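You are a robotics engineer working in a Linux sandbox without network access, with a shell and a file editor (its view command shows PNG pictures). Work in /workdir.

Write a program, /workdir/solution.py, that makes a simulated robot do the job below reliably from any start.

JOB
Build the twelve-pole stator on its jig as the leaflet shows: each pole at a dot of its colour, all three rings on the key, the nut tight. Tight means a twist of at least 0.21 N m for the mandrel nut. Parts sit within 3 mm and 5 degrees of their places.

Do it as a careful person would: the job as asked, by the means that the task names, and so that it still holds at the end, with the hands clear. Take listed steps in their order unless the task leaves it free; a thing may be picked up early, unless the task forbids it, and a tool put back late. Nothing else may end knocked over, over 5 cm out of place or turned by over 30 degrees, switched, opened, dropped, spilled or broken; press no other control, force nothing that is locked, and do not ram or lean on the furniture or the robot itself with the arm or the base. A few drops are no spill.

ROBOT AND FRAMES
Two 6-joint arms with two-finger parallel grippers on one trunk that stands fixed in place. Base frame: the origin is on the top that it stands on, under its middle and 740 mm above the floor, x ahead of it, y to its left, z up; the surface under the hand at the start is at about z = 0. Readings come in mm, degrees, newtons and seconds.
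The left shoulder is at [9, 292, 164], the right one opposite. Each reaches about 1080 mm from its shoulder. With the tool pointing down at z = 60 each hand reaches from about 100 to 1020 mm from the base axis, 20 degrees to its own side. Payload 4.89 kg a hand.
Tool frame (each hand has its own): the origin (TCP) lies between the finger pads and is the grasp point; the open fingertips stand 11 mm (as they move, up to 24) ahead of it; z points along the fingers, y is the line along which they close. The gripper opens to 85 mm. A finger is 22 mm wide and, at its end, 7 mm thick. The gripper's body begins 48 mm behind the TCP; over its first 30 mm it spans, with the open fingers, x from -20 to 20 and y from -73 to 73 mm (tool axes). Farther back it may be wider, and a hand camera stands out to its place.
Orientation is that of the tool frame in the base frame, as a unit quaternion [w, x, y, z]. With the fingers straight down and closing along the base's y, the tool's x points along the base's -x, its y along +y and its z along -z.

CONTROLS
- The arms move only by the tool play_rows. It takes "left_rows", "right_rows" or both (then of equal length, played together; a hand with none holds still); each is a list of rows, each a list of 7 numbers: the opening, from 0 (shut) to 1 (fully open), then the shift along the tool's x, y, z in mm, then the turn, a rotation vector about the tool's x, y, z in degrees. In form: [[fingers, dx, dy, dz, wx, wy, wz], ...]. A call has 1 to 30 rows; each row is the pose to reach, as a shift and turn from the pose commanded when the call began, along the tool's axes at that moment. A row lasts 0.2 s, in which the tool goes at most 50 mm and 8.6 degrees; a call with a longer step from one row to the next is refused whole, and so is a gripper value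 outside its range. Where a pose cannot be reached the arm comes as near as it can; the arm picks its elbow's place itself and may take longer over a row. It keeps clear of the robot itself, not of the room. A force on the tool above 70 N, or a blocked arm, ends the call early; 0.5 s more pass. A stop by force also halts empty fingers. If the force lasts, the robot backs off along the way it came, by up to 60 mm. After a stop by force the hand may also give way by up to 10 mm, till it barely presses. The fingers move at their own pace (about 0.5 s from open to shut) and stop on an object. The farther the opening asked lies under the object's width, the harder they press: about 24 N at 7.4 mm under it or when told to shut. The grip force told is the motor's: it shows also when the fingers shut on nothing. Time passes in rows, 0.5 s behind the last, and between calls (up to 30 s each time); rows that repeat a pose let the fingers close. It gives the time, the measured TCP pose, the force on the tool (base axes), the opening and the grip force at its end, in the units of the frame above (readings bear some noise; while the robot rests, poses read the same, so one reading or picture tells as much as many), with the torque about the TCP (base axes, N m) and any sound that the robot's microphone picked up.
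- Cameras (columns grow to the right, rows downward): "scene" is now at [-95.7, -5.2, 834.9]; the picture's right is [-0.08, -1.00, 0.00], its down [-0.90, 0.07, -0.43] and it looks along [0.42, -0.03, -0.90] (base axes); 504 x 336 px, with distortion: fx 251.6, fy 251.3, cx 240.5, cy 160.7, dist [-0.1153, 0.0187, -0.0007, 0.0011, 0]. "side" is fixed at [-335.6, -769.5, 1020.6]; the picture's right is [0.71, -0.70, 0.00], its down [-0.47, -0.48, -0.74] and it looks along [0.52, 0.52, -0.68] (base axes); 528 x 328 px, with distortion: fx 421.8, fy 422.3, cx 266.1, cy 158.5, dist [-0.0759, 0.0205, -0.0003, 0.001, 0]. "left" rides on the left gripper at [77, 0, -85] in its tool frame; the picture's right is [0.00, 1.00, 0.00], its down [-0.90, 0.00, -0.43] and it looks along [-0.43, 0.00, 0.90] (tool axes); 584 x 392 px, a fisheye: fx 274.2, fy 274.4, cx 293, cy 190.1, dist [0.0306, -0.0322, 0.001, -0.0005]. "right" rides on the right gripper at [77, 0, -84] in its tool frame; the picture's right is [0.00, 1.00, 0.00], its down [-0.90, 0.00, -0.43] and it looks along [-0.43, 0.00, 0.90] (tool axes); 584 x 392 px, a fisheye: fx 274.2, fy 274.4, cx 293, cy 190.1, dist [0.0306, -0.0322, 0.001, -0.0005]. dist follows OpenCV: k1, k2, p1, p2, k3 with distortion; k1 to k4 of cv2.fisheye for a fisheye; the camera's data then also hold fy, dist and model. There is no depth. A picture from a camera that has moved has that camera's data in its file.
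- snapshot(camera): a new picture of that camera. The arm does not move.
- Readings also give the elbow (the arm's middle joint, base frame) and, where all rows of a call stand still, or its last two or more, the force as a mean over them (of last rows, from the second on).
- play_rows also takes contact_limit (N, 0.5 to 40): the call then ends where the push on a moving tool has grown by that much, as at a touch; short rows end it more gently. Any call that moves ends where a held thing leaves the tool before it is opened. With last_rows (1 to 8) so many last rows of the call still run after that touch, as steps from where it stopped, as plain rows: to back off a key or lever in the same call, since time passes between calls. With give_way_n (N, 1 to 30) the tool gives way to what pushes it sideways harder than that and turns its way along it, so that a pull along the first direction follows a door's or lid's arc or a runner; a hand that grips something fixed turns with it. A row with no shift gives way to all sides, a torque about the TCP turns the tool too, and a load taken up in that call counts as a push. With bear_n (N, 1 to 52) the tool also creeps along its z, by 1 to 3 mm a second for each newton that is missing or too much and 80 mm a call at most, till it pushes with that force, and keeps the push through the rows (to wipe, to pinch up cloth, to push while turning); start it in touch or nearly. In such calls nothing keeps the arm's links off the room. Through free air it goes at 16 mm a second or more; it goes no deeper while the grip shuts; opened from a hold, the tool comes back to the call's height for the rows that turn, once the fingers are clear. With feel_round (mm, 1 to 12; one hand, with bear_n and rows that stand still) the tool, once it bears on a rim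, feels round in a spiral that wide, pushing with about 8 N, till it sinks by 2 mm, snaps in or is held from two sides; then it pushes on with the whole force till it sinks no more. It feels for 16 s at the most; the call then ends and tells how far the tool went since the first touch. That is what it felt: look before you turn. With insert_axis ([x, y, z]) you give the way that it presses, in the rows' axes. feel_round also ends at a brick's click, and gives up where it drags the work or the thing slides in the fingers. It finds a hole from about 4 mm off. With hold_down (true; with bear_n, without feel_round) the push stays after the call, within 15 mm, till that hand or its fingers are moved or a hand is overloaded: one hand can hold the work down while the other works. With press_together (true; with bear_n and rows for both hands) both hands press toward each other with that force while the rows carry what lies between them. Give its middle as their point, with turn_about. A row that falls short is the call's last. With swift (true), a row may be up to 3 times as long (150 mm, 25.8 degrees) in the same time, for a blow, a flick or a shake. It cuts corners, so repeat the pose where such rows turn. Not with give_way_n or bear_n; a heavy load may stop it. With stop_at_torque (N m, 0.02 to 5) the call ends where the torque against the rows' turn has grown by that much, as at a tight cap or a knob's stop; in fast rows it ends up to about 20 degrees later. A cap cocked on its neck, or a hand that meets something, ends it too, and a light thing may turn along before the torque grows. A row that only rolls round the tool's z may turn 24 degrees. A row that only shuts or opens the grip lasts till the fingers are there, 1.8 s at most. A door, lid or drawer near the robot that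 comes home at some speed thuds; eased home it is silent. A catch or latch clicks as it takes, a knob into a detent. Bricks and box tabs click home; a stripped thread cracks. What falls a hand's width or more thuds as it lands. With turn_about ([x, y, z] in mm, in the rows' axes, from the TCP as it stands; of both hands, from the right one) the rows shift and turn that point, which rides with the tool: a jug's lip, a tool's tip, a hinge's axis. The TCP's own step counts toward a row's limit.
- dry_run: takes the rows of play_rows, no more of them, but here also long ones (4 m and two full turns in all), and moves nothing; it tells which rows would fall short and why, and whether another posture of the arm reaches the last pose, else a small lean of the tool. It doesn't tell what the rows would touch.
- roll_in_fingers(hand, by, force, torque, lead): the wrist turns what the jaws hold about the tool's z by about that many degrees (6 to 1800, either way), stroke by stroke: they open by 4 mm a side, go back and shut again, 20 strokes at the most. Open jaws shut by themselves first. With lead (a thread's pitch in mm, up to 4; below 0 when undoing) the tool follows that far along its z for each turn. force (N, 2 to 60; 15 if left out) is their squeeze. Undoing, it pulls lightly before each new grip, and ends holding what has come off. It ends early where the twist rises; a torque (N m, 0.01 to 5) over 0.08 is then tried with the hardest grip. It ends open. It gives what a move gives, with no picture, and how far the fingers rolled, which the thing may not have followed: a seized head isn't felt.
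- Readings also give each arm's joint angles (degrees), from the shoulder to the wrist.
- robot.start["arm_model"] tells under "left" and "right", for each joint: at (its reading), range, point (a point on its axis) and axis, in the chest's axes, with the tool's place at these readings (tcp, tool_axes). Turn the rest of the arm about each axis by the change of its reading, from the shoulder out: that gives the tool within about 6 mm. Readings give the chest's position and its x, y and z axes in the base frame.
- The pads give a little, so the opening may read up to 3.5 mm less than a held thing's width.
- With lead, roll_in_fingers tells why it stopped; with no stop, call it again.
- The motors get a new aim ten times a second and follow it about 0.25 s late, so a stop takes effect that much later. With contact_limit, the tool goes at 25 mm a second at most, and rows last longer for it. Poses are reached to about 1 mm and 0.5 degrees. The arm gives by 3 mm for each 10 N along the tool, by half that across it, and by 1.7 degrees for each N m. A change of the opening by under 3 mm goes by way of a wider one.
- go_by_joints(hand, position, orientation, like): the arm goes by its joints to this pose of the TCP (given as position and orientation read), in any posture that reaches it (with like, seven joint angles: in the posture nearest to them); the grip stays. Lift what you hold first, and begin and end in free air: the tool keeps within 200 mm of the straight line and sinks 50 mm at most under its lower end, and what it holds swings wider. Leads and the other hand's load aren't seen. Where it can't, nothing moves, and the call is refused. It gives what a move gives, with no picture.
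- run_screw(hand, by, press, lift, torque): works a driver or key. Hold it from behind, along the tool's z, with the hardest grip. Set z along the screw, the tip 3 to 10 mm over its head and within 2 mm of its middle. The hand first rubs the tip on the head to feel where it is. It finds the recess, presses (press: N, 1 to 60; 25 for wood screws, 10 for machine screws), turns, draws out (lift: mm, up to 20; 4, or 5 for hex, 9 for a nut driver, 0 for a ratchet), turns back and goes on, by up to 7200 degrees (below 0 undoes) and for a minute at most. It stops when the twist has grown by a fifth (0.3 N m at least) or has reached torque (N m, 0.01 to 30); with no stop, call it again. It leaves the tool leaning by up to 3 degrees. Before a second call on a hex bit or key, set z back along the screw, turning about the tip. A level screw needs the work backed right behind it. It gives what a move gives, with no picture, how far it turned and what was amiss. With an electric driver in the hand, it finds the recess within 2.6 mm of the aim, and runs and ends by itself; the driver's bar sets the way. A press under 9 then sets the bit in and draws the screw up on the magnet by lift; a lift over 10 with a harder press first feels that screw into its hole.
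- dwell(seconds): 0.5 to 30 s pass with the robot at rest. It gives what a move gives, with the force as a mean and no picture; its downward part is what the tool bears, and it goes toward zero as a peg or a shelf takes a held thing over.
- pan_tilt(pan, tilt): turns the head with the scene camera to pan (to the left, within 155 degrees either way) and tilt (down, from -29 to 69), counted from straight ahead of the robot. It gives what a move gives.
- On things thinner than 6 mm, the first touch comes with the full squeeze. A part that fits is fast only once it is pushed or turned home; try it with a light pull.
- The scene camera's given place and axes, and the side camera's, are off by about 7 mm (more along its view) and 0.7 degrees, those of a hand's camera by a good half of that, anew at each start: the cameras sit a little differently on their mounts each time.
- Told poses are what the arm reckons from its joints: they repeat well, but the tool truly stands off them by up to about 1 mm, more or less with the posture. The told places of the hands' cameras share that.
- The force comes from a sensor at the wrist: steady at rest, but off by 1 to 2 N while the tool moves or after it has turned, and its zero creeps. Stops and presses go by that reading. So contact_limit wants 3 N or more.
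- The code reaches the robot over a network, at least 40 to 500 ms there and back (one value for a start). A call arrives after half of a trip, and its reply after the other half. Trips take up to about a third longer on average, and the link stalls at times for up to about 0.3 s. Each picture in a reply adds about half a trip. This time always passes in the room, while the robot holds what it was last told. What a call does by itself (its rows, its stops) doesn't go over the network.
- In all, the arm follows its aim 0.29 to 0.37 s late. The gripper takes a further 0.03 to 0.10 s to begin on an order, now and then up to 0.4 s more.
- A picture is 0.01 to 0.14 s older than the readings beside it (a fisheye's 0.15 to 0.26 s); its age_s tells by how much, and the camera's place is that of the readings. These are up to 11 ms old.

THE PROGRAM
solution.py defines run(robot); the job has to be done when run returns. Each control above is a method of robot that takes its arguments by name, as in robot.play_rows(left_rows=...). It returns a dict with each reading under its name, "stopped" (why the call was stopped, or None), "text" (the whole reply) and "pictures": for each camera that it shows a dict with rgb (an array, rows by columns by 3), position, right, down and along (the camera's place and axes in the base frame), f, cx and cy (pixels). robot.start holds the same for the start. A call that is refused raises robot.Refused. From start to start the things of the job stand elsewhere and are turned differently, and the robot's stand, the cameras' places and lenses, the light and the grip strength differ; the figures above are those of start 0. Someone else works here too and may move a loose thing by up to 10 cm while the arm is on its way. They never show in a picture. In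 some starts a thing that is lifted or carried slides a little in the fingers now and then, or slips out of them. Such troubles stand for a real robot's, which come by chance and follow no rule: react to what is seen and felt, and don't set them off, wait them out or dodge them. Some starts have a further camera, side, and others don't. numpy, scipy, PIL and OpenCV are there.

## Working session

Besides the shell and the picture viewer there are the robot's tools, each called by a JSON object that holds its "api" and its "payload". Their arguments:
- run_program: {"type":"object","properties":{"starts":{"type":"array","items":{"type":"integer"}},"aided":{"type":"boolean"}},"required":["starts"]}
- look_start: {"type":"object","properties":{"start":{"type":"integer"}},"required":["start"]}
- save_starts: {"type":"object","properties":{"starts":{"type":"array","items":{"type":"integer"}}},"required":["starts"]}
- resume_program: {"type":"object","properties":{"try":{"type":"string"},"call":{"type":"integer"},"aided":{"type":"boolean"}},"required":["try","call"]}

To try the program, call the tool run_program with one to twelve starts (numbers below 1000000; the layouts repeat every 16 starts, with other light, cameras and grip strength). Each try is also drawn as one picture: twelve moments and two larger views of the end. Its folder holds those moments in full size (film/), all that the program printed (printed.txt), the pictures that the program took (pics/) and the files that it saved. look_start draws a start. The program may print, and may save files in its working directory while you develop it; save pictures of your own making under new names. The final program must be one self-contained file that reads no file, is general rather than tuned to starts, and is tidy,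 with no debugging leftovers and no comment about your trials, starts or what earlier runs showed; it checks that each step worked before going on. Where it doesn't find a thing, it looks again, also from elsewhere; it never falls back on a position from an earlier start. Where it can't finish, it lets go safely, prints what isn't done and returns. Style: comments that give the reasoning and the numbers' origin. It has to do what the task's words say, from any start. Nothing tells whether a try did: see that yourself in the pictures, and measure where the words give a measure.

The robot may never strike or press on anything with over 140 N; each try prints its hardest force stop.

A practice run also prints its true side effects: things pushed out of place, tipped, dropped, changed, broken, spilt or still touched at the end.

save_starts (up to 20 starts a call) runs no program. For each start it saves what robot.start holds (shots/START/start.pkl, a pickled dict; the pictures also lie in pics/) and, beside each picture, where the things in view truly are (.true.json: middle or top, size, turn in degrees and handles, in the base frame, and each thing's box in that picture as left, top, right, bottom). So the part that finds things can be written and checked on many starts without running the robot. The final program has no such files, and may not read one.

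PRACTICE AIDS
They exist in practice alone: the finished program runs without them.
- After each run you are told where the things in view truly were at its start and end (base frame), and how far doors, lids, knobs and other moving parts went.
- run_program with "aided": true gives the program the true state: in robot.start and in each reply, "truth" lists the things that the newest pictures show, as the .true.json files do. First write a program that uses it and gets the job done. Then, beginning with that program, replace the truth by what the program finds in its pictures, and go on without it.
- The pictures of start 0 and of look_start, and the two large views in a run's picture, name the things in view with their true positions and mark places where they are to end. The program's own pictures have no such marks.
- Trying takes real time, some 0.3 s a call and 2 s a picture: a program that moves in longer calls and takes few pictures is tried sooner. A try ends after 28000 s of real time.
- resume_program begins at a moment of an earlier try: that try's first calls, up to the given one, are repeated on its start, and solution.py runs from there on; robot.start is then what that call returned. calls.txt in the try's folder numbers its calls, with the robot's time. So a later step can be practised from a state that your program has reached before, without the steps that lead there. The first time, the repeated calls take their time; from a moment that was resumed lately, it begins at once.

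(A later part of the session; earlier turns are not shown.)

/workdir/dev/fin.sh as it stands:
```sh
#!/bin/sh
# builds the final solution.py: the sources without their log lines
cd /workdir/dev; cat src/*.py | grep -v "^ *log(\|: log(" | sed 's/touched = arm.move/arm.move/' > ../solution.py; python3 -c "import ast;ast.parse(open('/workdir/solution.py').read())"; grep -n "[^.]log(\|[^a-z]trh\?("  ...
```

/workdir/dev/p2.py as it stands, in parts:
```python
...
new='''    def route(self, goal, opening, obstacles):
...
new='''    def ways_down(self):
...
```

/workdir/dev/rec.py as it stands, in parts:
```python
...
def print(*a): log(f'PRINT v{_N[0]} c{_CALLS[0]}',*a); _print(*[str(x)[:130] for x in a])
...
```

{"api": "run_program", "payload": {"starts": [112,113,114,115,116,117,118,119,120,121,122,123]}}

```text
start 112: the program ran to its end; ended at 2152 s after 1301 calls; force stops 0; side effects: none; picture: runs/031_start112/film.png
truly, at the start (base frame, mm): slotted hub middle [316.0, 361.0, 10.0], turned -127.0 degrees; red pole middle [299.0, -254.0, 25.0], turned 178.0 degrees; yellow pole middle [292.0, 255.0, 25.0], turned -150.0 degrees; blue pole middle [266.0, 155.0, 25.0], turned -82.0 degrees; red pole middle [131.0, -134.0, 21.0], turned -60.0 degrees; yellow pole middle [283.0, 92.0, 21.0], turned 84.0 degrees; blue pole middle [256.0, -309.0, 25.0], turned -157.0 degrees; red pole middle [126.0, -55.0, 21.0], turned -47.0 degrees; yellow pole middle [307.0, 205.0, 25.0], turned -180.0 degrees; blue pole middle [299.0, -429.0, 21.0], turned 113.0 degrees; red pole middle [94.0, 266.0, 21.0], turned -90.0 degrees; yellow pole middle [175.0, -268.0, 21.0], turned -118.0 degrees; blue pole middle [312.0, -200.0, 25.0], turned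 8.0 degrees; locking flange middle [419.0, -71.0, 9.0], turned -124.0 degrees; star ring middle [428.0, -178.0, 5.0], turned -104.0 degrees; terminal ring middle [492.0, -301.0, 9.0], turned 168.0 degrees
truly, at the end (base frame, mm): slotted hub middle [275.0, -30.0, 28.0], turned 90.0 degrees; red pole middle [237.0, -40.0, 31.0], turned -165.0 degrees; yellow pole middle [247.0, -57.0, 31.0], turned -135.0 degrees; blue pole middle [265.0, -67.0, 31.0], turned -105.0 degrees; red pole middle [313.0, -20.0, 31.0], turned 15.0 degrees; yellow pole middle [247.0, -2.0, 31.0], turned 136.0 degrees; blue pole middle [238.0, -20.0, 31.0], turned 165.0 degrees; red pole middle [285.0, -68.0, 31.0], turned -76.0 degrees; yellow pole middle [302.0, -2.0, 31.0], turned 45.0 degrees; blue pole middle [285.0, 8.0, 31.0], turned 75.0 degrees; red pole middle [265.0, 8.0, 31.0], turned 106.0 degrees; yellow pole middle [303.0, -57.0, 31.0], turned -45.0 degrees; blue pole middle [313.0, -40.0, 31.0], turned -15.0 degrees; locking flange middle [275.0, -30.0, 47.0], turned 90.0 degrees; star ring middle [275.0, -30.0, 59.0], turned 90.0 degrees; terminal ring middle [275.0, -30.0, 73.0], turned 90.0 degrees
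hub: it has slid in the fingers
yellow: stopped in row 1 (right hand): the held thing left the tool
yellow: a finger met something
The stator is built and its nut is tight.

start 113: the program ran to its end; ended at 2488 s after 1416 calls; force stops 0; side effects: none; picture: runs/031_start113/film.png
truly, at the start (base frame, mm): slotted hub middle [378.0, 34.0, 10.0], turned 32.0 degrees; red pole middle [333.0, -302.0, 25.0], turned -178.0 degrees; yellow pole middle [351.0, 270.0, 25.0], turned 174.0 degrees; blue pole middle [276.0, 215.0, 25.0], turned 174.0 degrees; red pole middle [213.0, -95.0, 22.0], turned 64.0 degrees; yellow pole middle [174.0, -13.0, 21.0], turned 109.0 degrees; blue pole middle [174.0, -253.0, 21.0], turned 129.0 degrees; red pole middle [131.0, 154.0, 21.0], turned -151.0 degrees; yellow pole middle [367.0, 211.0, 25.0], turned 114.0 degrees; blue pole middle [353.0, -341.0, 25.0], turned -87.0 degrees; red pole middle [53.0, 104.0, 21.0], turned -125.0 degrees; yellow pole middle [286.0, -295.0, 25.0], turned 88.0 degrees; blue pole middle [346.0, -218.0, 25.0], turned -123.0 degrees; locking flange middle [459.0, 190.0, 9.0], turned -11.0 degrees; star ring middle [374.0, -77.0, 5.0], turned 84.0 degrees; terminal ring middle [458.0, -195.0, 9.0], turned -126.0 degrees
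truly, at the end (base frame, mm): slotted hub middle [275.0, -30.0, 28.0], turned 90.0 degrees; red pole middle [237.0, -40.0, 31.0], turned -165.0 degrees; yellow pole middle [247.0, -58.0, 31.0], turned -136.0 degrees; blue pole middle [237.0, -20.0, 31.0], turned 164.0 degrees; red pole middle [313.0, -20.0, 31.0], turned 15.0 degrees; yellow pole middle [303.0, -3.0, 31.0], turned 45.0 degrees; blue pole middle [285.0, 8.0, 31.0], turned 76.0 degrees; red pole middle [265.0, 7.0, 31.0], turned 105.0 degrees; yellow pole middle [247.0, -2.0, 31.0], turned 135.0 degrees; blue pole middle [265.0, -68.0, 31.0], turned -106.0 degrees; red pole middle [285.0, -68.0, 31.0], turned -76.0 degrees; yellow pole middle [302.0, -58.0, 31.0], turned -46.0 degrees; blue pole middle [313.0, -40.0, 31.0], turned -14.0 degrees; locking flange middle [275.0, -30.0, 47.0], turned 90.0 degrees; star ring middle [275.0, -30.0, 59.0], turned 90.0 degrees; terminal ring middle [275.0, -30.0, 73.0], turned 90.0 degrees
red: it has slid in the fingers
red: stopped in row 1 (left hand): the held thing left the tool
yellow: it has slid in the fingers
blue: stopped in row 1 (left hand): the held thing left the tool
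The stator is built and its nut is tight.

start 114: the program ran to its end; ended at 1965 s after 1256 calls; force stops 0; side effects: none; picture: runs/031_start114/film.png
truly, at the start (base frame, mm): slotted hub middle [351.0, 36.0, 10.0], turned 39.0 degrees; red pole middle [257.0, -265.0, 25.0], turned 180.0 degrees; yellow pole middle [163.0, 337.0, 21.0], turned 24.0 degrees; blue pole middle [190.0, 236.0, 25.0], turned -125.0 degrees; red pole middle [154.0, -109.0, 21.0], turned 82.0 degrees; yellow pole middle [249.0, 128.0, 25.0], turned -126.0 degrees; blue pole middle [78.0, -177.0, 21.0], turned -149.0 degrees; red pole middle [197.0, 136.0, 25.0], turned -179.0 degrees; yellow pole middle [250.0, 224.0, 25.0], turned 14.0 degrees; blue pole middle [257.0, -327.0, 25.0], turned 180.0 degrees; red pole middle [-19.0, 230.0, 21.0], turned -94.0 degrees; yellow pole middle [54.0, -250.0, 21.0], turned -56.0 degrees; blue pole middle [302.0, -78.0, 21.0], turned -2.0 degrees; locking flange middle [366.0, 244.0, 9.0], turned 5.0 degrees; star ring middle [391.0, -102.0, 5.0], turned -157.0 degrees; terminal ring middle [380.0, -242.0, 9.0], turned 103.0 degrees
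truly, at the end (base frame, mm): slotted hub middle [225.0, -30.0, 28.0], turned 90.0 degrees; red pole middle [263.0, -20.0, 31.0], turned 15.0 degrees; yellow pole middle [197.0, -2.0, 31.0], turned 135.0 degrees; blue pole middle [215.0, -67.0, 31.0], turned -106.0 degrees; red pole middle [215.0, 7.0, 31.0], turned 106.0 degrees; yellow pole middle [197.0, -58.0, 31.0], turned -135.0 degrees; blue pole middle [187.0, -20.0, 31.0], turned 165.0 degrees; red pole middle [187.0, -40.0, 31.0], turned -165.0 degrees; yellow pole middle [253.0, -3.0, 31.0], turned 45.0 degrees; blue pole middle [235.0, 8.0, 31.0], turned 75.0 degrees; red pole middle [235.0, -68.0, 31.0], turned -75.0 degrees; yellow pole middle [252.0, -58.0, 31.0], turned -45.0 degrees; blue pole middle [263.0, -40.0, 31.0], turned -15.0 degrees; locking flange middle [225.0, -30.0, 47.0], turned 90.0 degrees; star ring middle [225.0, -30.0, 59.0], turned 90.0 degrees; terminal ring middle [225.0, -30.0, 73.0], turned 90.0 degrees
yellow: it has slid in the fingers
yellow: stopped in row 10 (left hand): the held thing left the tool
terminal ring: it has slid in the fingers
nut: stopped in row 2 (right hand): the held thing left the tool
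The stator is built and its nut is tight.

start 115: the program ran to its end; ended at 2091 s after 1308 calls; force stops 0; side effects: none; picture: runs/031_start115/film.png
truly, at the start (base frame, mm): slotted hub middle [385.0, -37.0, 10.0], turned 43.0 degrees; red pole middle [307.0, -265.0, 25.0], turned 180.0 degrees; yellow pole middle [316.0, 296.0, 25.0], turned 105.0 degrees; blue pole middle [256.0, 211.0, 25.0], turned -157.0 degrees; red pole middle [157.0, -153.0, 21.0], turned 38.0 degrees; yellow pole middle [338.0, 153.0, 25.0], turned 175.0 degrees; blue pole middle [107.0, -249.0, 21.0], turned -154.0 degrees; red pole middle [132.0, 110.0, 21.0], turned 97.0 degrees; yellow pole middle [344.0, 215.0, 25.0], turned 175.0 degrees; blue pole middle [342.0, -439.0, 21.0], turned -156.0 degrees; red pole middle [155.0, 211.0, 21.0], turned -144.0 degrees; yellow pole middle [75.0, -181.0, 21.0], turned 148.0 degrees; blue pole middle [281.0, -181.0, 25.0], turned 2.0 degrees; locking flange middle [458.0, 257.0, 9.0], turned 71.0 degrees; star ring middle [434.0, -195.0, 5.0], turned 61.0 degrees; terminal ring middle [414.0, -299.0, 9.0], turned 107.0 degrees
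truly, at the end (base frame, mm): slotted hub middle [275.0, -30.0, 28.0], turned 90.0 degrees; red pole middle [237.0, -40.0, 31.0], turned -166.0 degrees; yellow pole middle [303.0, -58.0, 31.0], turned -46.0 degrees; blue pole middle [237.0, -20.0, 31.0], turned 166.0 degrees; red pole middle [313.0, -20.0, 31.0], turned 15.0 degrees; yellow pole middle [248.0, -2.0, 31.0], turned 134.0 degrees; blue pole middle [285.0, 7.0, 31.0], turned 75.0 degrees; red pole middle [265.0, 8.0, 31.0], turned 107.0 degrees; yellow pole middle [247.0, -57.0, 31.0], turned -136.0 degrees; blue pole middle [265.0, -68.0, 31.0], turned -104.0 degrees; red pole middle [285.0, -68.0, 31.0], turned -76.0 degrees; yellow pole middle [303.0, -3.0, 31.0], turned 45.0 degrees; blue pole middle [313.0, -41.0, 31.0], turned -16.0 degrees; locking flange middle [275.0, -30.0, 47.0], turned 90.0 degrees; star ring middle [275.0, -30.0, 59.0], turned 90.0 degrees; terminal ring middle [275.0, -30.0, 73.0], turned 90.0 degrees
red: it is not where it was
red: it has slid in the fingers
yellow: it has slid in the fingers
blue: stopped in row 2 (left hand): the held thing left the tool
flange: it has slid in the fingers
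The stator is built and its nut is tight.

start 116: the program ran to its end; ended at 2219 s after 1172 calls; force stops 0; side effects: none; picture: runs/031_start116/film.png
truly, at the start (base frame, mm): slotted hub middle [402.0, -102.0, 10.0], turned -56.0 degrees; red pole middle [318.0, -213.0, 25.0], turned 172.0 degrees; yellow pole middle [298.0, 244.0, 25.0], turned 14.0 degrees; blue pole middle [66.0, 55.0, 21.0], turned 150.0 degrees; red pole middle [67.0, -78.0, 21.0], turned 179.0 degrees; yellow pole middle [194.0, -77.0, 21.0], turned 92.0 degrees; blue pole middle [229.0, -298.0, 25.0], turned -149.0 degrees; red pole middle [180.0, 65.0, 21.0], turned 91.0 degrees; yellow pole middle [246.0, 215.0, 25.0], turned 134.0 degrees; blue pole middle [292.0, -339.0, 25.0], turned -147.0 degrees; red pole middle [233.0, 276.0, 25.0], turned 177.0 degrees; yellow pole middle [233.0, -227.0, 25.0], turned -48.0 degrees; blue pole middle [306.0, -113.0, 22.0], turned 122.0 degrees; locking flange middle [417.0, 191.0, 9.0], turned -45.0 degrees; star ring middle [390.0, -196.0, 5.0], turned -89.0 degrees; terminal ring middle [420.0, -275.0, 9.0], turned 105.0 degrees
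truly, at the end (base frame, mm): slotted hub middle [275.0, -30.0, 28.0], turned 90.0 degrees; red pole middle [237.0, -40.0, 31.0], turned -166.0 degrees; yellow pole middle [303.0, -58.0, 31.0], turned -45.0 degrees; blue pole middle [285.0, 8.0, 31.0], turned 76.0 degrees; red pole middle [285.0, -68.0, 31.0], turned -75.0 degrees; yellow pole middle [248.0, -3.0, 31.0], turned 135.0 degrees; blue pole middle [265.0, -68.0, 31.0], turned -104.0 degrees; red pole middle [265.0, 8.0, 31.0], turned 103.0 degrees; yellow pole middle [303.0, -3.0, 31.0], turned 44.0 degrees; blue pole middle [312.0, -41.0, 31.0], turned -17.0 degrees; red pole middle [313.0, -20.0, 31.0], turned 14.0 degrees; yellow pole middle [248.0, -57.0, 31.0], turned -135.0 degrees; blue pole middle [238.0, -20.0, 31.0], turned 166.0 degrees; locking flange middle [275.0, -30.0, 47.0], turned 91.0 degrees; star ring middle [275.0, -30.0, 59.0], turned 91.0 degrees; terminal ring middle [275.0, -30.0, 73.0], turned 90.0 degrees
red: it is not where it was
The stator is built and its nut is tight.

start 117: the program ran to its end; ended at 2456 s after 1397 calls; force stops 0; side effects: none; picture: runs/031_start117/film.png
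truly, at the start (base frame, mm): slotted hub middle [449.0, 155.0, 10.0], turned -5.0 degrees; red pole middle [387.0, -217.0, 21.0], turned 61.0 degrees; yellow pole middle [242.0, 366.0, 21.0], turned -130.0 degrees; blue pole middle [154.0, 111.0, 21.0], turned 77.0 degrees; red pole middle [257.0, -243.0, 25.0], turned -130.0 degrees; yellow pole middle [307.0, 143.0, 25.0], turned 180.0 degrees; blue pole middle [367.0, -330.0, 21.0], turned -124.0 degrees; red pole middle [337.0, 63.0, 21.0], turned 20.0 degrees; yellow pole middle [321.0, 190.0, 25.0], turned 103.0 degrees; blue pole middle [276.0, -425.0, 21.0], turned 139.0 degrees; red pole middle [261.0, 247.0, 25.0], turned 13.0 degrees; yellow pole middle [247.0, -305.0, 25.0], turned 146.0 degrees; blue pole middle [307.0, -203.0, 25.0], turned 180.0 degrees; locking flange middle [410.0, 260.0, 9.0], turned -72.0 degrees; star ring middle [370.0, -75.0, 5.0], turned -10.0 degrees; terminal ring middle [456.0, -300.0, 9.0], turned 7.0 degrees
truly, at the end (base frame, mm): slotted hub middle [275.0, -30.0, 28.0], turned 90.0 degrees; red pole middle [265.0, 8.0, 31.0], turned 105.0 degrees; yellow pole middle [302.0, -58.0, 31.0], turned -45.0 degrees; blue pole middle [285.0, 8.0, 31.0], turned 74.0 degrees; red pole middle [237.0, -40.0, 31.0], turned -165.0 degrees; yellow pole middle [247.0, -57.0, 31.0], turned -135.0 degrees; blue pole middle [313.0, -40.0, 31.0], turned -15.0 degrees; red pole middle [285.0, -68.0, 31.0], turned -74.0 degrees; yellow pole middle [247.0, -2.0, 31.0], turned 135.0 degrees; blue pole middle [237.0, -20.0, 31.0], turned 167.0 degrees; red pole middle [313.0, -20.0, 31.0], turned 15.0 degrees; yellow pole middle [302.0, -2.0, 31.0], turned 46.0 degrees; blue pole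 middle [265.0, -67.0, 31.0], turned -105.0 degrees; locking flange middle [275.0, -30.0, 47.0], turned 90.0 degrees; star ring middle [275.0, -30.0, 59.0], turned 90.0 degrees; terminal ring middle [275.0, -30.0, 73.0], turned 90.0 degrees
hub: stopped in row 3 (left hand): the held thing left the tool
yellow: it has slid in the fingers
yellow: it has slid in the fingers
yellow: stopped in row 1 (left hand): the held thing left the tool
yellow: stopped in row 1 (right hand): the held thing left the tool
The stator is built and its nut is tight.

start 118: the program ran to its end; ended at 2632 s after 1403 calls; force stops 0; side effects: none; picture: runs/031_start118/film.png
truly, at the start (base frame, mm): slotted hub middle [427.0, 29.0, 10.0], turned 147.0 degrees; red pole middle [307.0, -265.0, 25.0], turned 180.0 degrees; yellow pole middle [391.0, 329.0, 22.0], turned -157.0 degrees; blue pole middle [312.0, 229.0, 25.0], turned 89.0 degrees; red pole middle [172.0, -40.0, 21.0], turned -87.0 degrees; yellow pole middle [325.0, 84.0, 21.0], turned -131.0 degrees; blue pole middle [142.0, -219.0, 21.0], turned 128.0 degrees; red pole middle [148.0, 14.0, 21.0], turned -178.0 degrees; yellow pole middle [356.0, 214.0, 25.0], turned 164.0 degrees; blue pole middle [297.0, -312.0, 25.0], turned 42.0 degrees; red pole middle [45.0, 150.0, 21.0], turned -100.0 degrees; yellow pole middle [239.0, -265.0, 25.0], turned 180.0 degrees; blue pole middle [397.0, -71.0, 21.0], turned 4.0 degrees; locking flange middle [475.0, -75.0, 9.0], turned 96.0 degrees; star ring middle [449.0, -161.0, 5.0], turned -157.0 degrees; terminal ring middle [421.0, -283.0, 9.0], turned 118.0 degrees
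truly, at the end (base frame, mm): slotted hub middle [275.0, -30.0, 28.0], turned 90.0 degrees; red pole middle [265.0, 8.0, 31.0], turned 104.0 degrees; yellow pole middle [302.0, -57.0, 31.0], turned -46.0 degrees; blue pole middle [285.0, 8.0, 31.0], turned 77.0 degrees; red pole middle [285.0, -68.0, 31.0], turned -74.0 degrees; yellow pole middle [248.0, -57.0, 31.0], turned -134.0 degrees; blue pole middle [265.0, -67.0, 31.0], turned -106.0 degrees; red pole middle [237.0, -40.0, 31.0], turned -166.0 degrees; yellow pole middle [247.0, -2.0, 31.0], turned 135.0 degrees; blue pole middle [312.0, -40.0, 31.0], turned -15.0 degrees; red pole middle [313.0, -19.0, 31.0], turned 16.0 degrees; yellow pole middle [303.0, -2.0, 31.0], turned 44.0 degrees; blue pole middle [238.0, -20.0, 31.0], turned 165.0 degrees; locking flange middle [275.0, -30.0, 47.0], turned 91.0 degrees; star ring middle [275.0, -30.0, 59.0], turned 90.0 degrees; terminal ring middle [275.0, -30.0, 73.0], turned 90.0 degrees
red: stopped in row 16 (right hand): the held thing left the tool
yellow: stopped in row 14 (right hand): the held thing left the tool
blue: it is not where it was
terminal ring: stopped in row 9 (right hand): the held thing left the tool
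The stator is built and its nut is tight.

start 119: the program ran to its end; ended at 1701 s after 1055 calls; force stops 0; side effects: none; picture: runs/031_start119/film.png
truly, at the start (base frame, mm): slotted hub middle [481.0, 298.0, 10.0], turned 85.0 degrees; red pole middle [329.0, -289.0, 25.0], turned -72.0 degrees; yellow pole middle [371.0, 363.0, 21.0], turned 121.0 degrees; blue pole middle [55.0, 175.0, 21.0], turned -149.0 degrees; red pole middle [268.0, -201.0, 25.0], turned 164.0 degrees; yellow pole middle [324.0, 120.0, 25.0], turned -115.0 degrees; blue pole middle [234.0, -321.0, 25.0], turned 164.0 degrees; red pole middle [135.0, 83.0, 21.0], turned 99.0 degrees; yellow pole middle [311.0, 216.0, 25.0], turned 46.0 degrees; blue pole middle [315.0, -355.0, 25.0], turned 135.0 degrees; red pole middle [246.0, 375.0, 21.0], turned 37.0 degrees; yellow pole middle [255.0, -243.0, 25.0], turned -123.0 degrees; blue pole middle [361.0, -204.0, 25.0], turned -159.0 degrees; locking flange middle [406.0, -17.0, 9.0], turned -78.0 degrees; star ring middle [462.0, -131.0, 5.0], turned 41.0 degrees; terminal ring middle [458.0, -249.0, 9.0], turned -68.0 degrees
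truly, at the end (base frame, mm): slotted hub middle [275.0, -30.0, 28.0], turned 89.0 degrees; red pole middle [285.0, -68.0, 31.0], turned -77.0 degrees; yellow pole middle [303.0, -2.0, 31.0], turned 44.0 degrees; blue pole middle [265.0, -68.0, 31.0], turned -105.0 degrees; red pole middle [237.0, -40.0, 31.0], turned -166.0 degrees; yellow pole middle [247.0, -57.0, 31.0], turned -136.0 degrees; blue pole middle [313.0, -40.0, 31.0], turned -15.0 degrees; red pole middle [265.0, 8.0, 31.0], turned 104.0 degrees; yellow pole middle [248.0, -2.0, 31.0], turned 134.0 degrees; blue pole middle [285.0, 8.0, 31.0], turned 75.0 degrees; red pole middle [313.0, -20.0, 31.0], turned 13.0 degrees; yellow pole middle [303.0, -58.0, 31.0], turned -46.0 degrees; blue pole middle [237.0, -20.0, 31.0], turned 165.0 degrees; locking flange middle [275.0, -30.0, 47.0], turned 89.0 degrees; star ring middle [275.0, -30.0, 59.0], turned 90.0 degrees; terminal ring middle [275.0, -30.0, 73.0], turned 90.0 degrees
hub: it has moved
The stator is built and its nut is tight.

start 120: the program ran to its end; ended at 1708 s after 1099 calls; force stops 0; side effects: none; picture: runs/031_start120/film.png
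truly, at the start (base frame, mm): slotted hub middle [122.0, 53.0, 10.0], turned 8.0 degrees; red pole middle [307.0, -215.0, 25.0], turned -180.0 degrees; yellow pole middle [330.0, 340.0, 25.0], turned 177.0 degrees; blue pole middle [233.0, 289.0, 25.0], turned -71.0 degrees; red pole middle [239.0, -153.0, 25.0], turned -180.0 degrees; yellow pole middle [398.0, 6.0, 21.0], turned 78.0 degrees; blue pole middle [67.0, -259.0, 21.0], turned -81.0 degrees; red pole middle [170.0, 140.0, 21.0], turned 30.0 degrees; yellow pole middle [342.0, 281.0, 25.0], turned -117.0 degrees; blue pole middle [272.0, -291.0, 25.0], turned -156.0 degrees; red pole middle [83.0, 168.0, 21.0], turned 162.0 degrees; yellow pole middle [119.0, -216.0, 21.0], turned 55.0 degrees; blue pole middle [282.0, -174.0, 25.0], turned 179.0 degrees; locking flange middle [506.0, 249.0, 9.0], turned 87.0 degrees; star ring middle [420.0, -133.0, 5.0], turned -76.0 degrees; terminal ring middle [452.0, -235.0, 9.0], turned 58.0 degrees
truly, at the end (base frame, mm): slotted hub middle [275.0, 20.0, 28.0], turned 90.0 degrees; red pole middle [265.0, 58.0, 31.0], turned 105.0 degrees; yellow pole middle [302.0, -8.0, 31.0], turned -45.0 degrees; blue pole middle [264.0, -17.0, 31.0], turned -105.0 degrees; red pole middle [285.0, -18.0, 31.0], turned -76.0 degrees; yellow pole middle [247.0, 48.0, 31.0], turned 135.0 degrees; blue pole middle [312.0, 10.0, 31.0], turned -15.0 degrees; red pole middle [313.0, 30.0, 31.0], turned 15.0 degrees; yellow pole middle [247.0, -7.0, 31.0], turned -135.0 degrees; blue pole middle [285.0, 57.0, 31.0], turned 75.0 degrees; red pole middle [237.0, 10.0, 31.0], turned -164.0 degrees; yellow pole middle [303.0, 48.0, 31.0], turned 45.0 degrees; blue pole middle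 [237.0, 30.0, 31.0], turned 166.0 degrees; locking flange middle [275.0, 20.0, 47.0], turned 90.0 degrees; star ring middle [275.0, 20.0, 59.0], turned 88.0 degrees; terminal ring middle [275.0, 20.0, 73.0], turned 90.0 degrees
red: it has slid in the fingers
yellow: it has slid in the fingers
The stator is built and its nut is tight.

start 121: the program ran to its end; ended at 1856 s after 1194 calls; force stops 0; side effects: none; picture: runs/031_start121/film.png
truly, at the start (base frame, mm): slotted hub middle [393.0, 3.0, 10.0], turned 144.0 degrees; red pole middle [289.0, -253.0, 25.0], turned -65.0 degrees; yellow pole middle [371.0, 338.0, 21.0], turned 65.0 degrees; blue pole middle [310.0, 178.0, 25.0], turned 67.0 degrees; red pole middle [180.0, -167.0, 22.0], turned -56.0 degrees; yellow pole middle [417.0, 127.0, 25.0], turned -165.0 degrees; blue pole middle [68.0, -285.0, 21.0], turned 131.0 degrees; red pole middle [351.0, 110.0, 25.0], turned -165.0 degrees; yellow pole middle [401.0, 187.0, 25.0], turned -165.0 degrees; blue pole middle [271.0, -324.0, 25.0], turned -130.0 degrees; red pole middle [124.0, 318.0, 21.0], turned -96.0 degrees; yellow pole middle [122.0, -255.0, 21.0], turned 11.0 degrees; blue pole middle [307.0, -203.0, 25.0], turned 180.0 degrees; locking flange middle [160.0, 220.0, 9.0], turned 7.0 degrees; star ring middle [450.0, -108.0, 5.0], turned -147.0 degrees; terminal ring middle [477.0, -249.0, 9.0], turned 108.0 degrees
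truly, at the end (base frame, mm): slotted hub middle [275.0, -30.0, 28.0], turned 90.0 degrees; red pole middle [313.0, -20.0, 31.0], turned 15.0 degrees; yellow pole middle [303.0, -58.0, 31.0], turned -45.0 degrees; blue pole middle [285.0, 8.0, 31.0], turned 76.0 degrees; red pole middle [285.0, -68.0, 31.0], turned -76.0 degrees; yellow pole middle [248.0, -58.0, 31.0], turned -135.0 degrees; blue pole middle [237.0, -20.0, 31.0], turned 167.0 degrees; red pole middle [265.0, 8.0, 31.0], turned 105.0 degrees; yellow pole middle [248.0, -3.0, 31.0], turned 135.0 degrees; blue pole middle [265.0, -67.0, 31.0], turned -106.0 degrees; red pole middle [238.0, -40.0, 31.0], turned -166.0 degrees; yellow pole middle [303.0, -2.0, 31.0], turned 46.0 degrees; blue pole middle [313.0, -40.0, 31.0], turned -15.0 degrees; locking flange middle [275.0, -30.0, 47.0], turned 90.0 degrees; star ring middle [275.0, -30.0, 59.0], turned 90.0 degrees; terminal ring middle [275.0, -30.0, 73.0], turned 90.0 degrees
blue: it is not where it was
nut: stopped in row 8 (right hand): the held thing left the tool
The stator is built and its nut is tight.

start 122: the program ran to its end; ended at 2121 s after 1109 calls; force stops 0; side effects: none; picture: runs/031_start122/film.png
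truly, at the start (base frame, mm): slotted hub middle [133.0, 37.0, 10.0], turned -128.0 degrees; red pole middle [257.0, -232.0, 25.0], turned 154.0 degrees; yellow pole middle [364.0, 340.0, 25.0], turned -163.0 degrees; blue pole middle [317.0, 261.0, 25.0], turned -163.0 degrees; red pole middle [199.0, -145.0, 25.0], turned 167.0 degrees; yellow pole middle [337.0, 86.0, 21.0], turned 53.0 degrees; blue pole middle [356.0, -417.0, 21.0], turned 85.0 degrees; red pole middle [357.0, 157.0, 21.0], turned 2.0 degrees; yellow pole middle [382.0, 281.0, 25.0], turned -163.0 degrees; blue pole middle [417.0, -370.0, 21.0], turned -170.0 degrees; red pole middle [173.0, 219.0, 21.0], turned 131.0 degrees; yellow pole middle [185.0, -206.0, 25.0], turned 167.0 degrees; blue pole middle [249.0, -175.0, 25.0], turned 139.0 degrees; locking flange middle [420.0, 29.0, 9.0], turned 7.0 degrees; star ring middle [459.0, -133.0, 5.0], turned -55.0 degrees; terminal ring middle [559.0, -204.0, 9.0], turned 24.0 degrees
truly, at the end (base frame, mm): slotted hub middle [275.0, 20.0, 28.0], turned 90.0 degrees; red pole middle [237.0, 10.0, 31.0], turned -164.0 degrees; yellow pole middle [247.0, -7.0, 31.0], turned -138.0 degrees; blue pole middle [285.0, 58.0, 31.0], turned 76.0 degrees; red pole middle [285.0, -18.0, 31.0], turned -75.0 degrees; yellow pole middle [303.0, 47.0, 31.0], turned 45.0 degrees; blue pole middle [312.0, 10.0, 31.0], turned -15.0 degrees; red pole middle [313.0, 30.0, 31.0], turned 16.0 degrees; yellow pole middle [247.0, 47.0, 31.0], turned 136.0 degrees; blue pole middle [265.0, -17.0, 31.0], turned -105.0 degrees; red pole middle [265.0, 58.0, 31.0], turned 104.0 degrees; yellow pole middle [302.0, -8.0, 31.0], turned -45.0 degrees; blue pole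 middle [237.0, 30.0, 31.0], turned 165.0 degrees; locking flange middle [275.0, 20.0, 47.0], turned 90.0 degrees; star ring middle [275.0, 20.0, 59.0], turned 90.0 degrees; terminal ring middle [275.0, 20.0, 73.0], turned 90.0 degrees
red: it is not where it was
The stator is built and its nut is tight.

start 123: the program ran to its end; ended at 2323 s after 1500 calls; force stops 0; side effects: none; picture: runs/031_start123/film.png
truly, at the start (base frame, mm): slotted hub middle [424.0, 235.0, 10.0], turned 105.0 degrees; red pole middle [196.0, -220.0, 25.0], turned 173.0 degrees; yellow pole middle [299.0, 286.0, 25.0], turned -180.0 degrees; blue pole middle [57.0, 85.0, 21.0], turned 62.0 degrees; red pole middle [175.0, -157.0, 25.0], turned -86.0 degrees; yellow pole middle [299.0, 147.0, 25.0], turned 5.0 degrees; blue pole middle [262.0, -360.0, 21.0], turned -53.0 degrees; red pole middle [130.0, -65.0, 21.0], turned -62.0 degrees; yellow pole middle [316.0, 214.0, 25.0], turned 24.0 degrees; blue pole middle [428.0, -357.0, 21.0], turned 1.0 degrees; red pole middle [210.0, 300.0, 25.0], turned -83.0 degrees; yellow pole middle [148.0, -214.0, 25.0], turned 50.0 degrees; blue pole middle [338.0, -256.0, 21.0], turned -159.0 degrees; locking flange middle [404.0, 83.0, 9.0], turned 93.0 degrees; star ring middle [456.0, -74.0, 5.0], turned 174.0 degrees; terminal ring middle [447.0, -282.0, 9.0], turned -178.0 degrees
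truly, at the end (base frame, mm): slotted hub middle [275.0, -30.0, 28.0], turned 91.0 degrees; red pole middle [264.0, 8.0, 31.0], turned 105.0 degrees; yellow pole middle [247.0, -3.0, 31.0], turned 135.0 degrees; blue pole middle [265.0, -68.0, 31.0], turned -105.0 degrees; red pole middle [237.0, -40.0, 31.0], turned -166.0 degrees; yellow pole middle [302.0, -2.0, 31.0], turned 45.0 degrees; blue pole middle [284.0, 8.0, 31.0], turned 77.0 degrees; red pole middle [285.0, -68.0, 31.0], turned -76.0 degrees; yellow pole middle [303.0, -57.0, 31.0], turned -43.0 degrees; blue pole middle [313.0, -40.0, 31.0], turned -14.0 degrees; red pole middle [313.0, -19.0, 31.0], turned 16.0 degrees; yellow pole middle [248.0, -58.0, 31.0], turned -136.0 degrees; blue pole middle [237.0, -20.0, 31.0], turned 165.0 degrees; locking flange middle [275.0, -30.0, 47.0], turned 90.0 degrees; star ring middle [275.0, -30.0, 59.0], turned 89.0 degrees; terminal ring middle [275.0, -30.0, 73.0], turned 90.0 degrees
yellow: stopped in row 1 (left hand): the held thing left the tool
blue: stopped in row 1 (left hand): the held thing left the tool
flange: stopped in row 3 (left hand): the held thing left the tool
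terminal ring: stopped in row 13 (right hand): the held thing left the tool
terminal ring: it has slid in the fingers
terminal ring: it has slid in the fingers
The stator is built and its nut is tight.
```

```bash
cd /workdir; cp -r dev/src dev/src_031; grep -h HEARD runs/031_*/log.txt | sed 's/ *HEARD [0-9]* //' | sort | uniq -c; for s in 112 114 121; do echo == $s; tail -12 runs/031_start$s/log.txt | cut -c1-200; done; ls runs/031_start114 | head -20; grep -n "roll" runs/031_start114/calls.txt | head
```

```text
      3 heard: thud
== 112
  held 0.3 [-1.6  0.3  2.3] 0.9 [0.91 0.63] v155
  dots 3 [-0.01  0.37]
  lower False 86.6 [-0.25  0.09 -0.11 -0.15  0.06 -0.07] [ 0.08  0.38 -0.74] 29.5
  lower True 72.6 [-0.45  0.39  7.89 -0.15  0.06 -0.07] [-0.1  0.   0.1] 29.5
  roll [274.4 -30.  113. ] fingers rolled: 900.0|strokes: 7
  roll [274.2 -30.  110.1] fingers rolled: 900.0|strokes: 7
  roll [274.5 -29.9 108.7] fingers rolled: 379.0|strokes: 5|stopped: the twist at the wrist rose to the torque asked for
  roll [274.6 -29.8 108.7] fingers rolled: 20.0|strokes: 2
  press 0.4 [-0.78 -1.2   7.99]
  sight nut [-0.  -0.1  0. ] [1.02 0.8  1.  ]
PRINT v157 c1301 The stator is built and its nut is tight.
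END cpu 325
== 114
  held 0.0 [-0.6 -0.   0.9] 1.5 [1.32 0.65] v150
  dots 2
  lower False 87.0 [-0.22  0.47 -0.11  0.11 -0.11  0.21] [-0.34 -0.06  0.56] 30.1
  lower True 73.0 [-0.19  0.07  8.19  0.11 -0.    0.21] [0.4 0.5 0.3] 30.1
  roll [225.1 -29.5 113.3] fingers rolled: 900.0|strokes: 6
  roll [225.4 -30.  109.1] fingers rolled: 900.0|strokes: 6
  roll [225.5 -30.1 107.8] fingers rolled: 333.0|strokes: 4|stopped: the twist at the wrist rose to the torque asked for
  roll [225.7 -29.9 107.9] fingers rolled: 20.0|strokes: 2
  press 0.2 [-1.15  1.47  7.86]
  sight nut [-0.3  0.9 -0. ] [0.71 0.71 1.  ]
PRINT v152 c1256 The stator is built and its nut is tight.
END cpu 306
== 121
  held 0.1 [-1.3 -0.1  1.8] 1.6 [1.05 0.64] v144
  dots 2
  lower False 86.9 [-0.02 -0.06  0.23 -0.09  0.07 -0.12] [-0.2   0.33 -0.42] 30.0
  lower True 72.9 [ 0.38  0.34  8.03 -0.09  0.07 -0.12] [0.5 0.  0.2] 30.0
  roll [275.4 -30.4 113.1] fingers rolled: 900.0|strokes: 6
  roll [275.4 -28.7 109.7] fingers rolled: 900.0|strokes: 6
  roll [275.5 -30.1 109.5] fingers rolled: 335.0|strokes: 4|stopped: the twist at the wrist rose to the torque asked for
  roll [275.4 -29.9 109.5] fingers rolled: 20.0|strokes: 1
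  press 0.3 [ 1.71 -1.56  7.57]
  sight nut [ 0.7  0.6 -0. ] [0.77 0.72 1.  ]
PRINT v146 c1194 The stator is built and its nut is tight.
END cpu 288
calls.txt
film
film.png
log.txt
mount_left.pkl
mount_right.pkl
pics
printed.txt
solution.py
v000_cal.pkl
v001_cal.pkl
v002_cal.pkl
v003_cal.pkl
v004_cal.pkl
v005_cal.pkl
v006_survey.pkl
v007_survey.pkl
v008_survey.pkl
v009_survey.pkl
v010_survey.pkl
1236:1236 1829.1 s roll_in_fingers
1237:1237 1892.5 s roll_in_fingers
1238:1238 1929.3 s roll_in_fingers
1239:1239 1943.5 s roll_in_fingers
```

View /workdir/runs/031_start114/film.png

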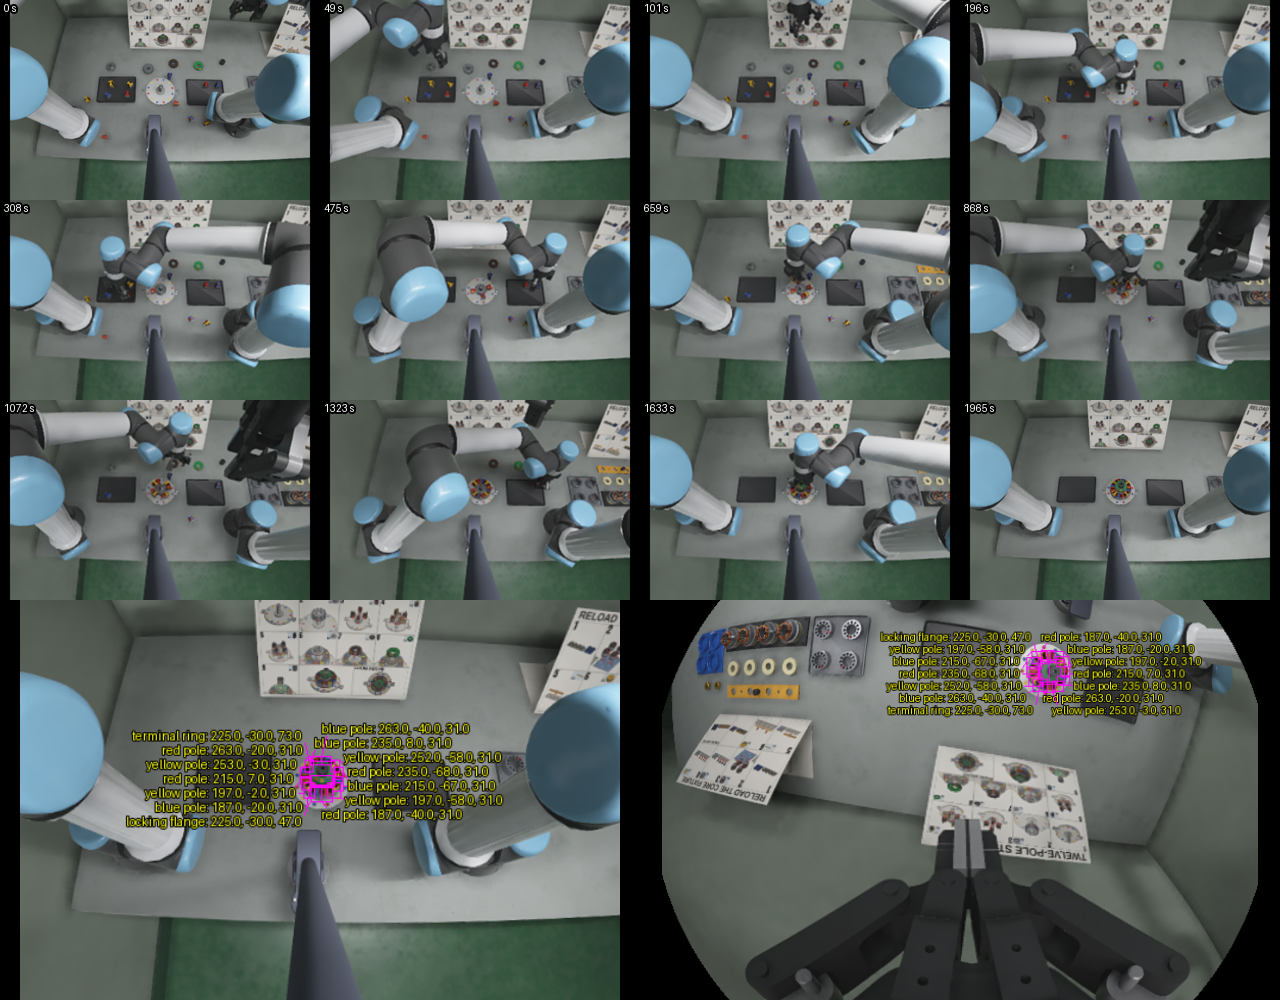

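```bash
cd /workdir && ls pics | head -50; ls runs | head -12; ls runs/002_*/pics runs/003_*/pics 2>/dev/null | head -40
```

```text
a.png
a0.png
a1.png
b.png
hub.png
pole.png
002_start0
003_start0
003_start5
004_start0
005_start9
006_start9
007_start0
007_start10
007_start11
007_start13
007_start2
007_start4
runs/002_start0/pics:
000_left.json
000_left.png
000_right.json
000_right.png
000_scene.json
000_scene.png
000_side.json
000_side.png
003_left.json
003_left.png
006_left.json
006_left.png
008_left.json
008_left.png
010_left.json
010_left.png
014_left.json
014_left.png
018_left.json
018_left.png
022_left.json
022_left.png
026_left.json
026_left.png
031_left.json
031_left.png
033_left.json
033_left.png
036_left.json
036_left.png
041_left.json
041_left.png
043_left.json
043_left.png
046_left.json
046_left.png
051_left.json
051_left.png
053_left.json
```

```bash
cd /workdir && python3 - <<'E'
from PIL import Image
import glob
fs=sorted(glob.glob('runs/002_start0/pics/0*_left.png'))[1:7]
W=Image.new('RGB',(584*3,392*2))
for i,f in enumerate(fs): W.paste(Image.open(f),(584*(i%3),392*(i//3)))
W.save('pics/leaf_check.png'); print(fs)
E
```

```text
['runs/002_start0/pics/003_left.png', 'runs/002_start0/pics/006_left.png', 'runs/002_start0/pics/008_left.png', 'runs/002_start0/pics/010_left.png', 'runs/002_start0/pics/014_left.png', 'runs/002_start0/pics/018_left.png']
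```

View /workdir/pics/leaf_check.png

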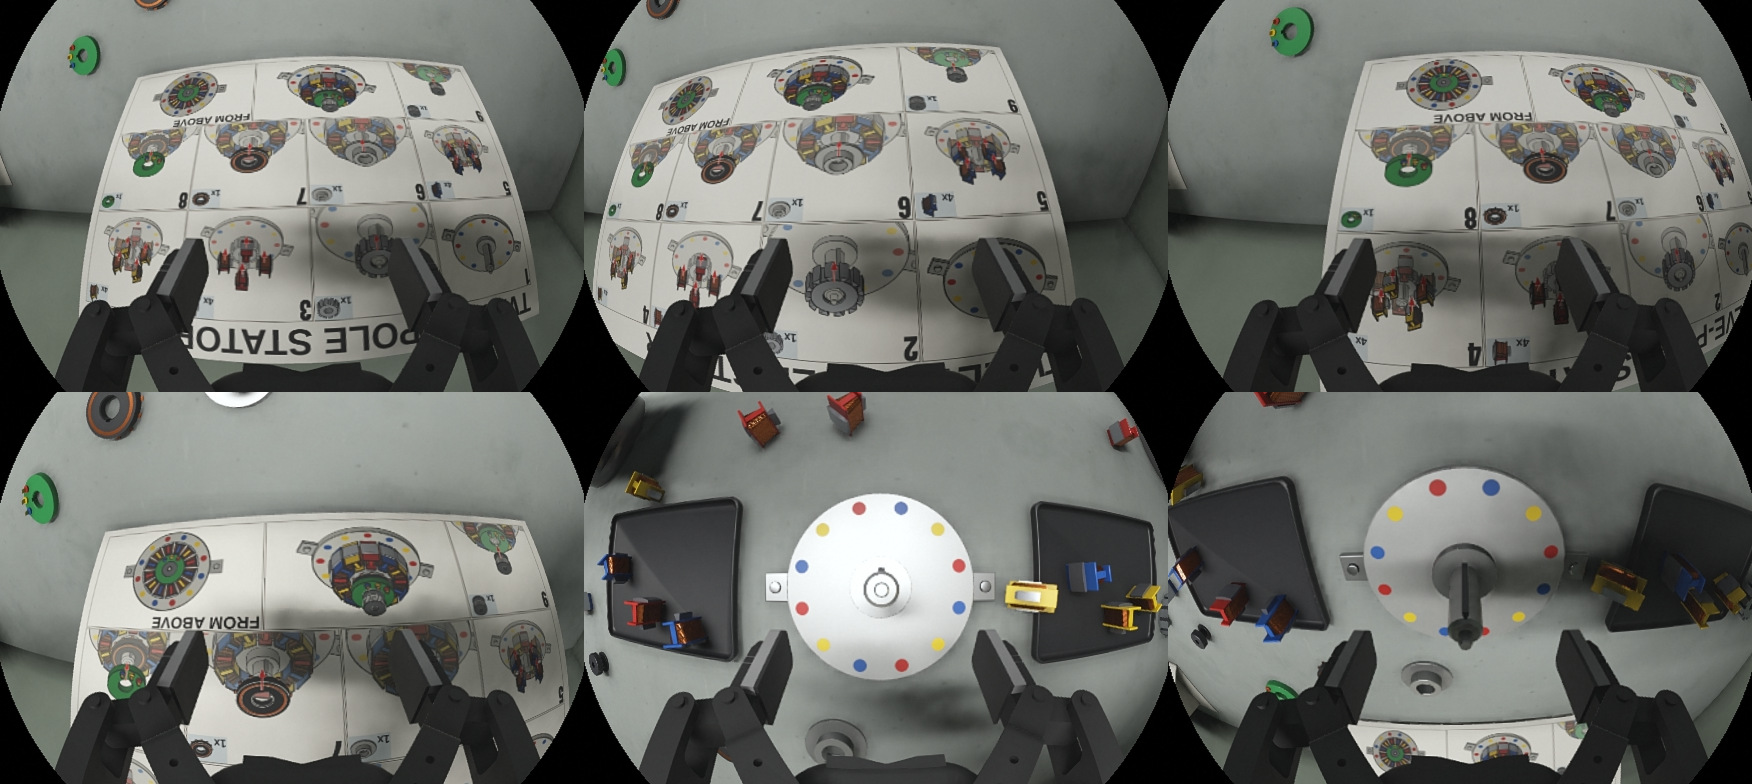

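```bash
cd /workdir/dev && sh fin.sh; awk 'length>120{print FILENAME": "FNR": "length": "$0}' src/*.py | grep -v "log("
```

```text
src/e_parts.py: 176: 123:             return [block((-10.3, -11.3, 0), (10.3, 11.3, 41.4), self.pose), block((-16, -12, 7), (14, 12, 28), self.pose)]
src/e_parts.py: 206: 122:     traits = [Traits(view, np.append(point[:2], shape.height / 2), 1.3 * reach + shape.radius + 8, 1.0) for view in views]
src/e_parts.py: 225: 121:         odd = ndimage.uniform_filter1d(np.linalg.norm(shade[:2].mean(0) - shade[2:].mean(0), axis=1), width, mode="wrap")
src/e_parts.py: 246: 123:                 trials = [[((trait.colours[name] + trait.colours["copper"] / 4) * trait.usable, disc) for trait in traits]]
src/f_arm.py: 32: 122:     return np.linalg.norm(np.maximum(beyond, 0), axis=2) + np.minimum(beyond.max(2), 0) - roundings[:, None] - balls[:, 3]
src/f_arm.py: 211: 123:         poses = np.array(self.poses(np.vstack([np.linspace(a, b, 6) for a, b in zip(crossing, crossing[1:] or crossing)])))
src/f_arm.py: 224: 127:             free = (self.chain(joints)[0][2, 3] > lowest and self.room(joints, opening, obstacles) > needed for joints in path)
src/f_arm.py: 305: 122:             self.read(self.robot.go_by_joints(hand=self.hand, position=self.aim[:3, 3].tolist(), orientation=[w, x, y, z],
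src/g_cell.py: 55: 121:         path += [path[-1] if pose is None else pose] * 2  # at rest, so that a picture taken next is not one from the way
src/h_grips.py: 51: 128:         self.fit_to_build = rank == 0 and slant(pose) < steepest and abs(carry(inverse(pose), [0, 0, part.shape.height])[0]) < 6
src/i_bench.py: 86: 121:         solids = [box for box in solids + [bench_block(0)] if clearance(at_height(centre[None], 0), [box]) < 1.5 * reach]
src/i_bench.py: 122: 121:             fits = [part for views, centre in tiles if len(views) > 1 for part in self.comb(name, views, centre, 85, 32)]
src/i_bench.py: 150: 121:                     and all(unit(eye - point) @ unit(view.camera[:3, 3] - point) < 0.94 for view in views))  # 20 degrees
src/i_bench.py: 153: 125:                  for distances, leans in (((160, 210, 280), (-6, -20)), ((160, 210, 280), (10, 25)), ((350,), (10, -6, -20)))
src/i_bench.py: 193: 132:                     if not grip.fit_to_build or any(self.cell.reach(arm, [shift(z=75) @ goal, goal], grip.width) for goal in goals):
src/i_bench.py: 325: 121:         """For each free spot, the tool's poses above it, on it and away from it. Those with room to spare come first."""
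src/j_job.py: 115: 124:         height = 14 + (POLES_TOP if part.shape is POLE else STUD_TOP)  # clear of the poles or the stud, even if it has slid
```

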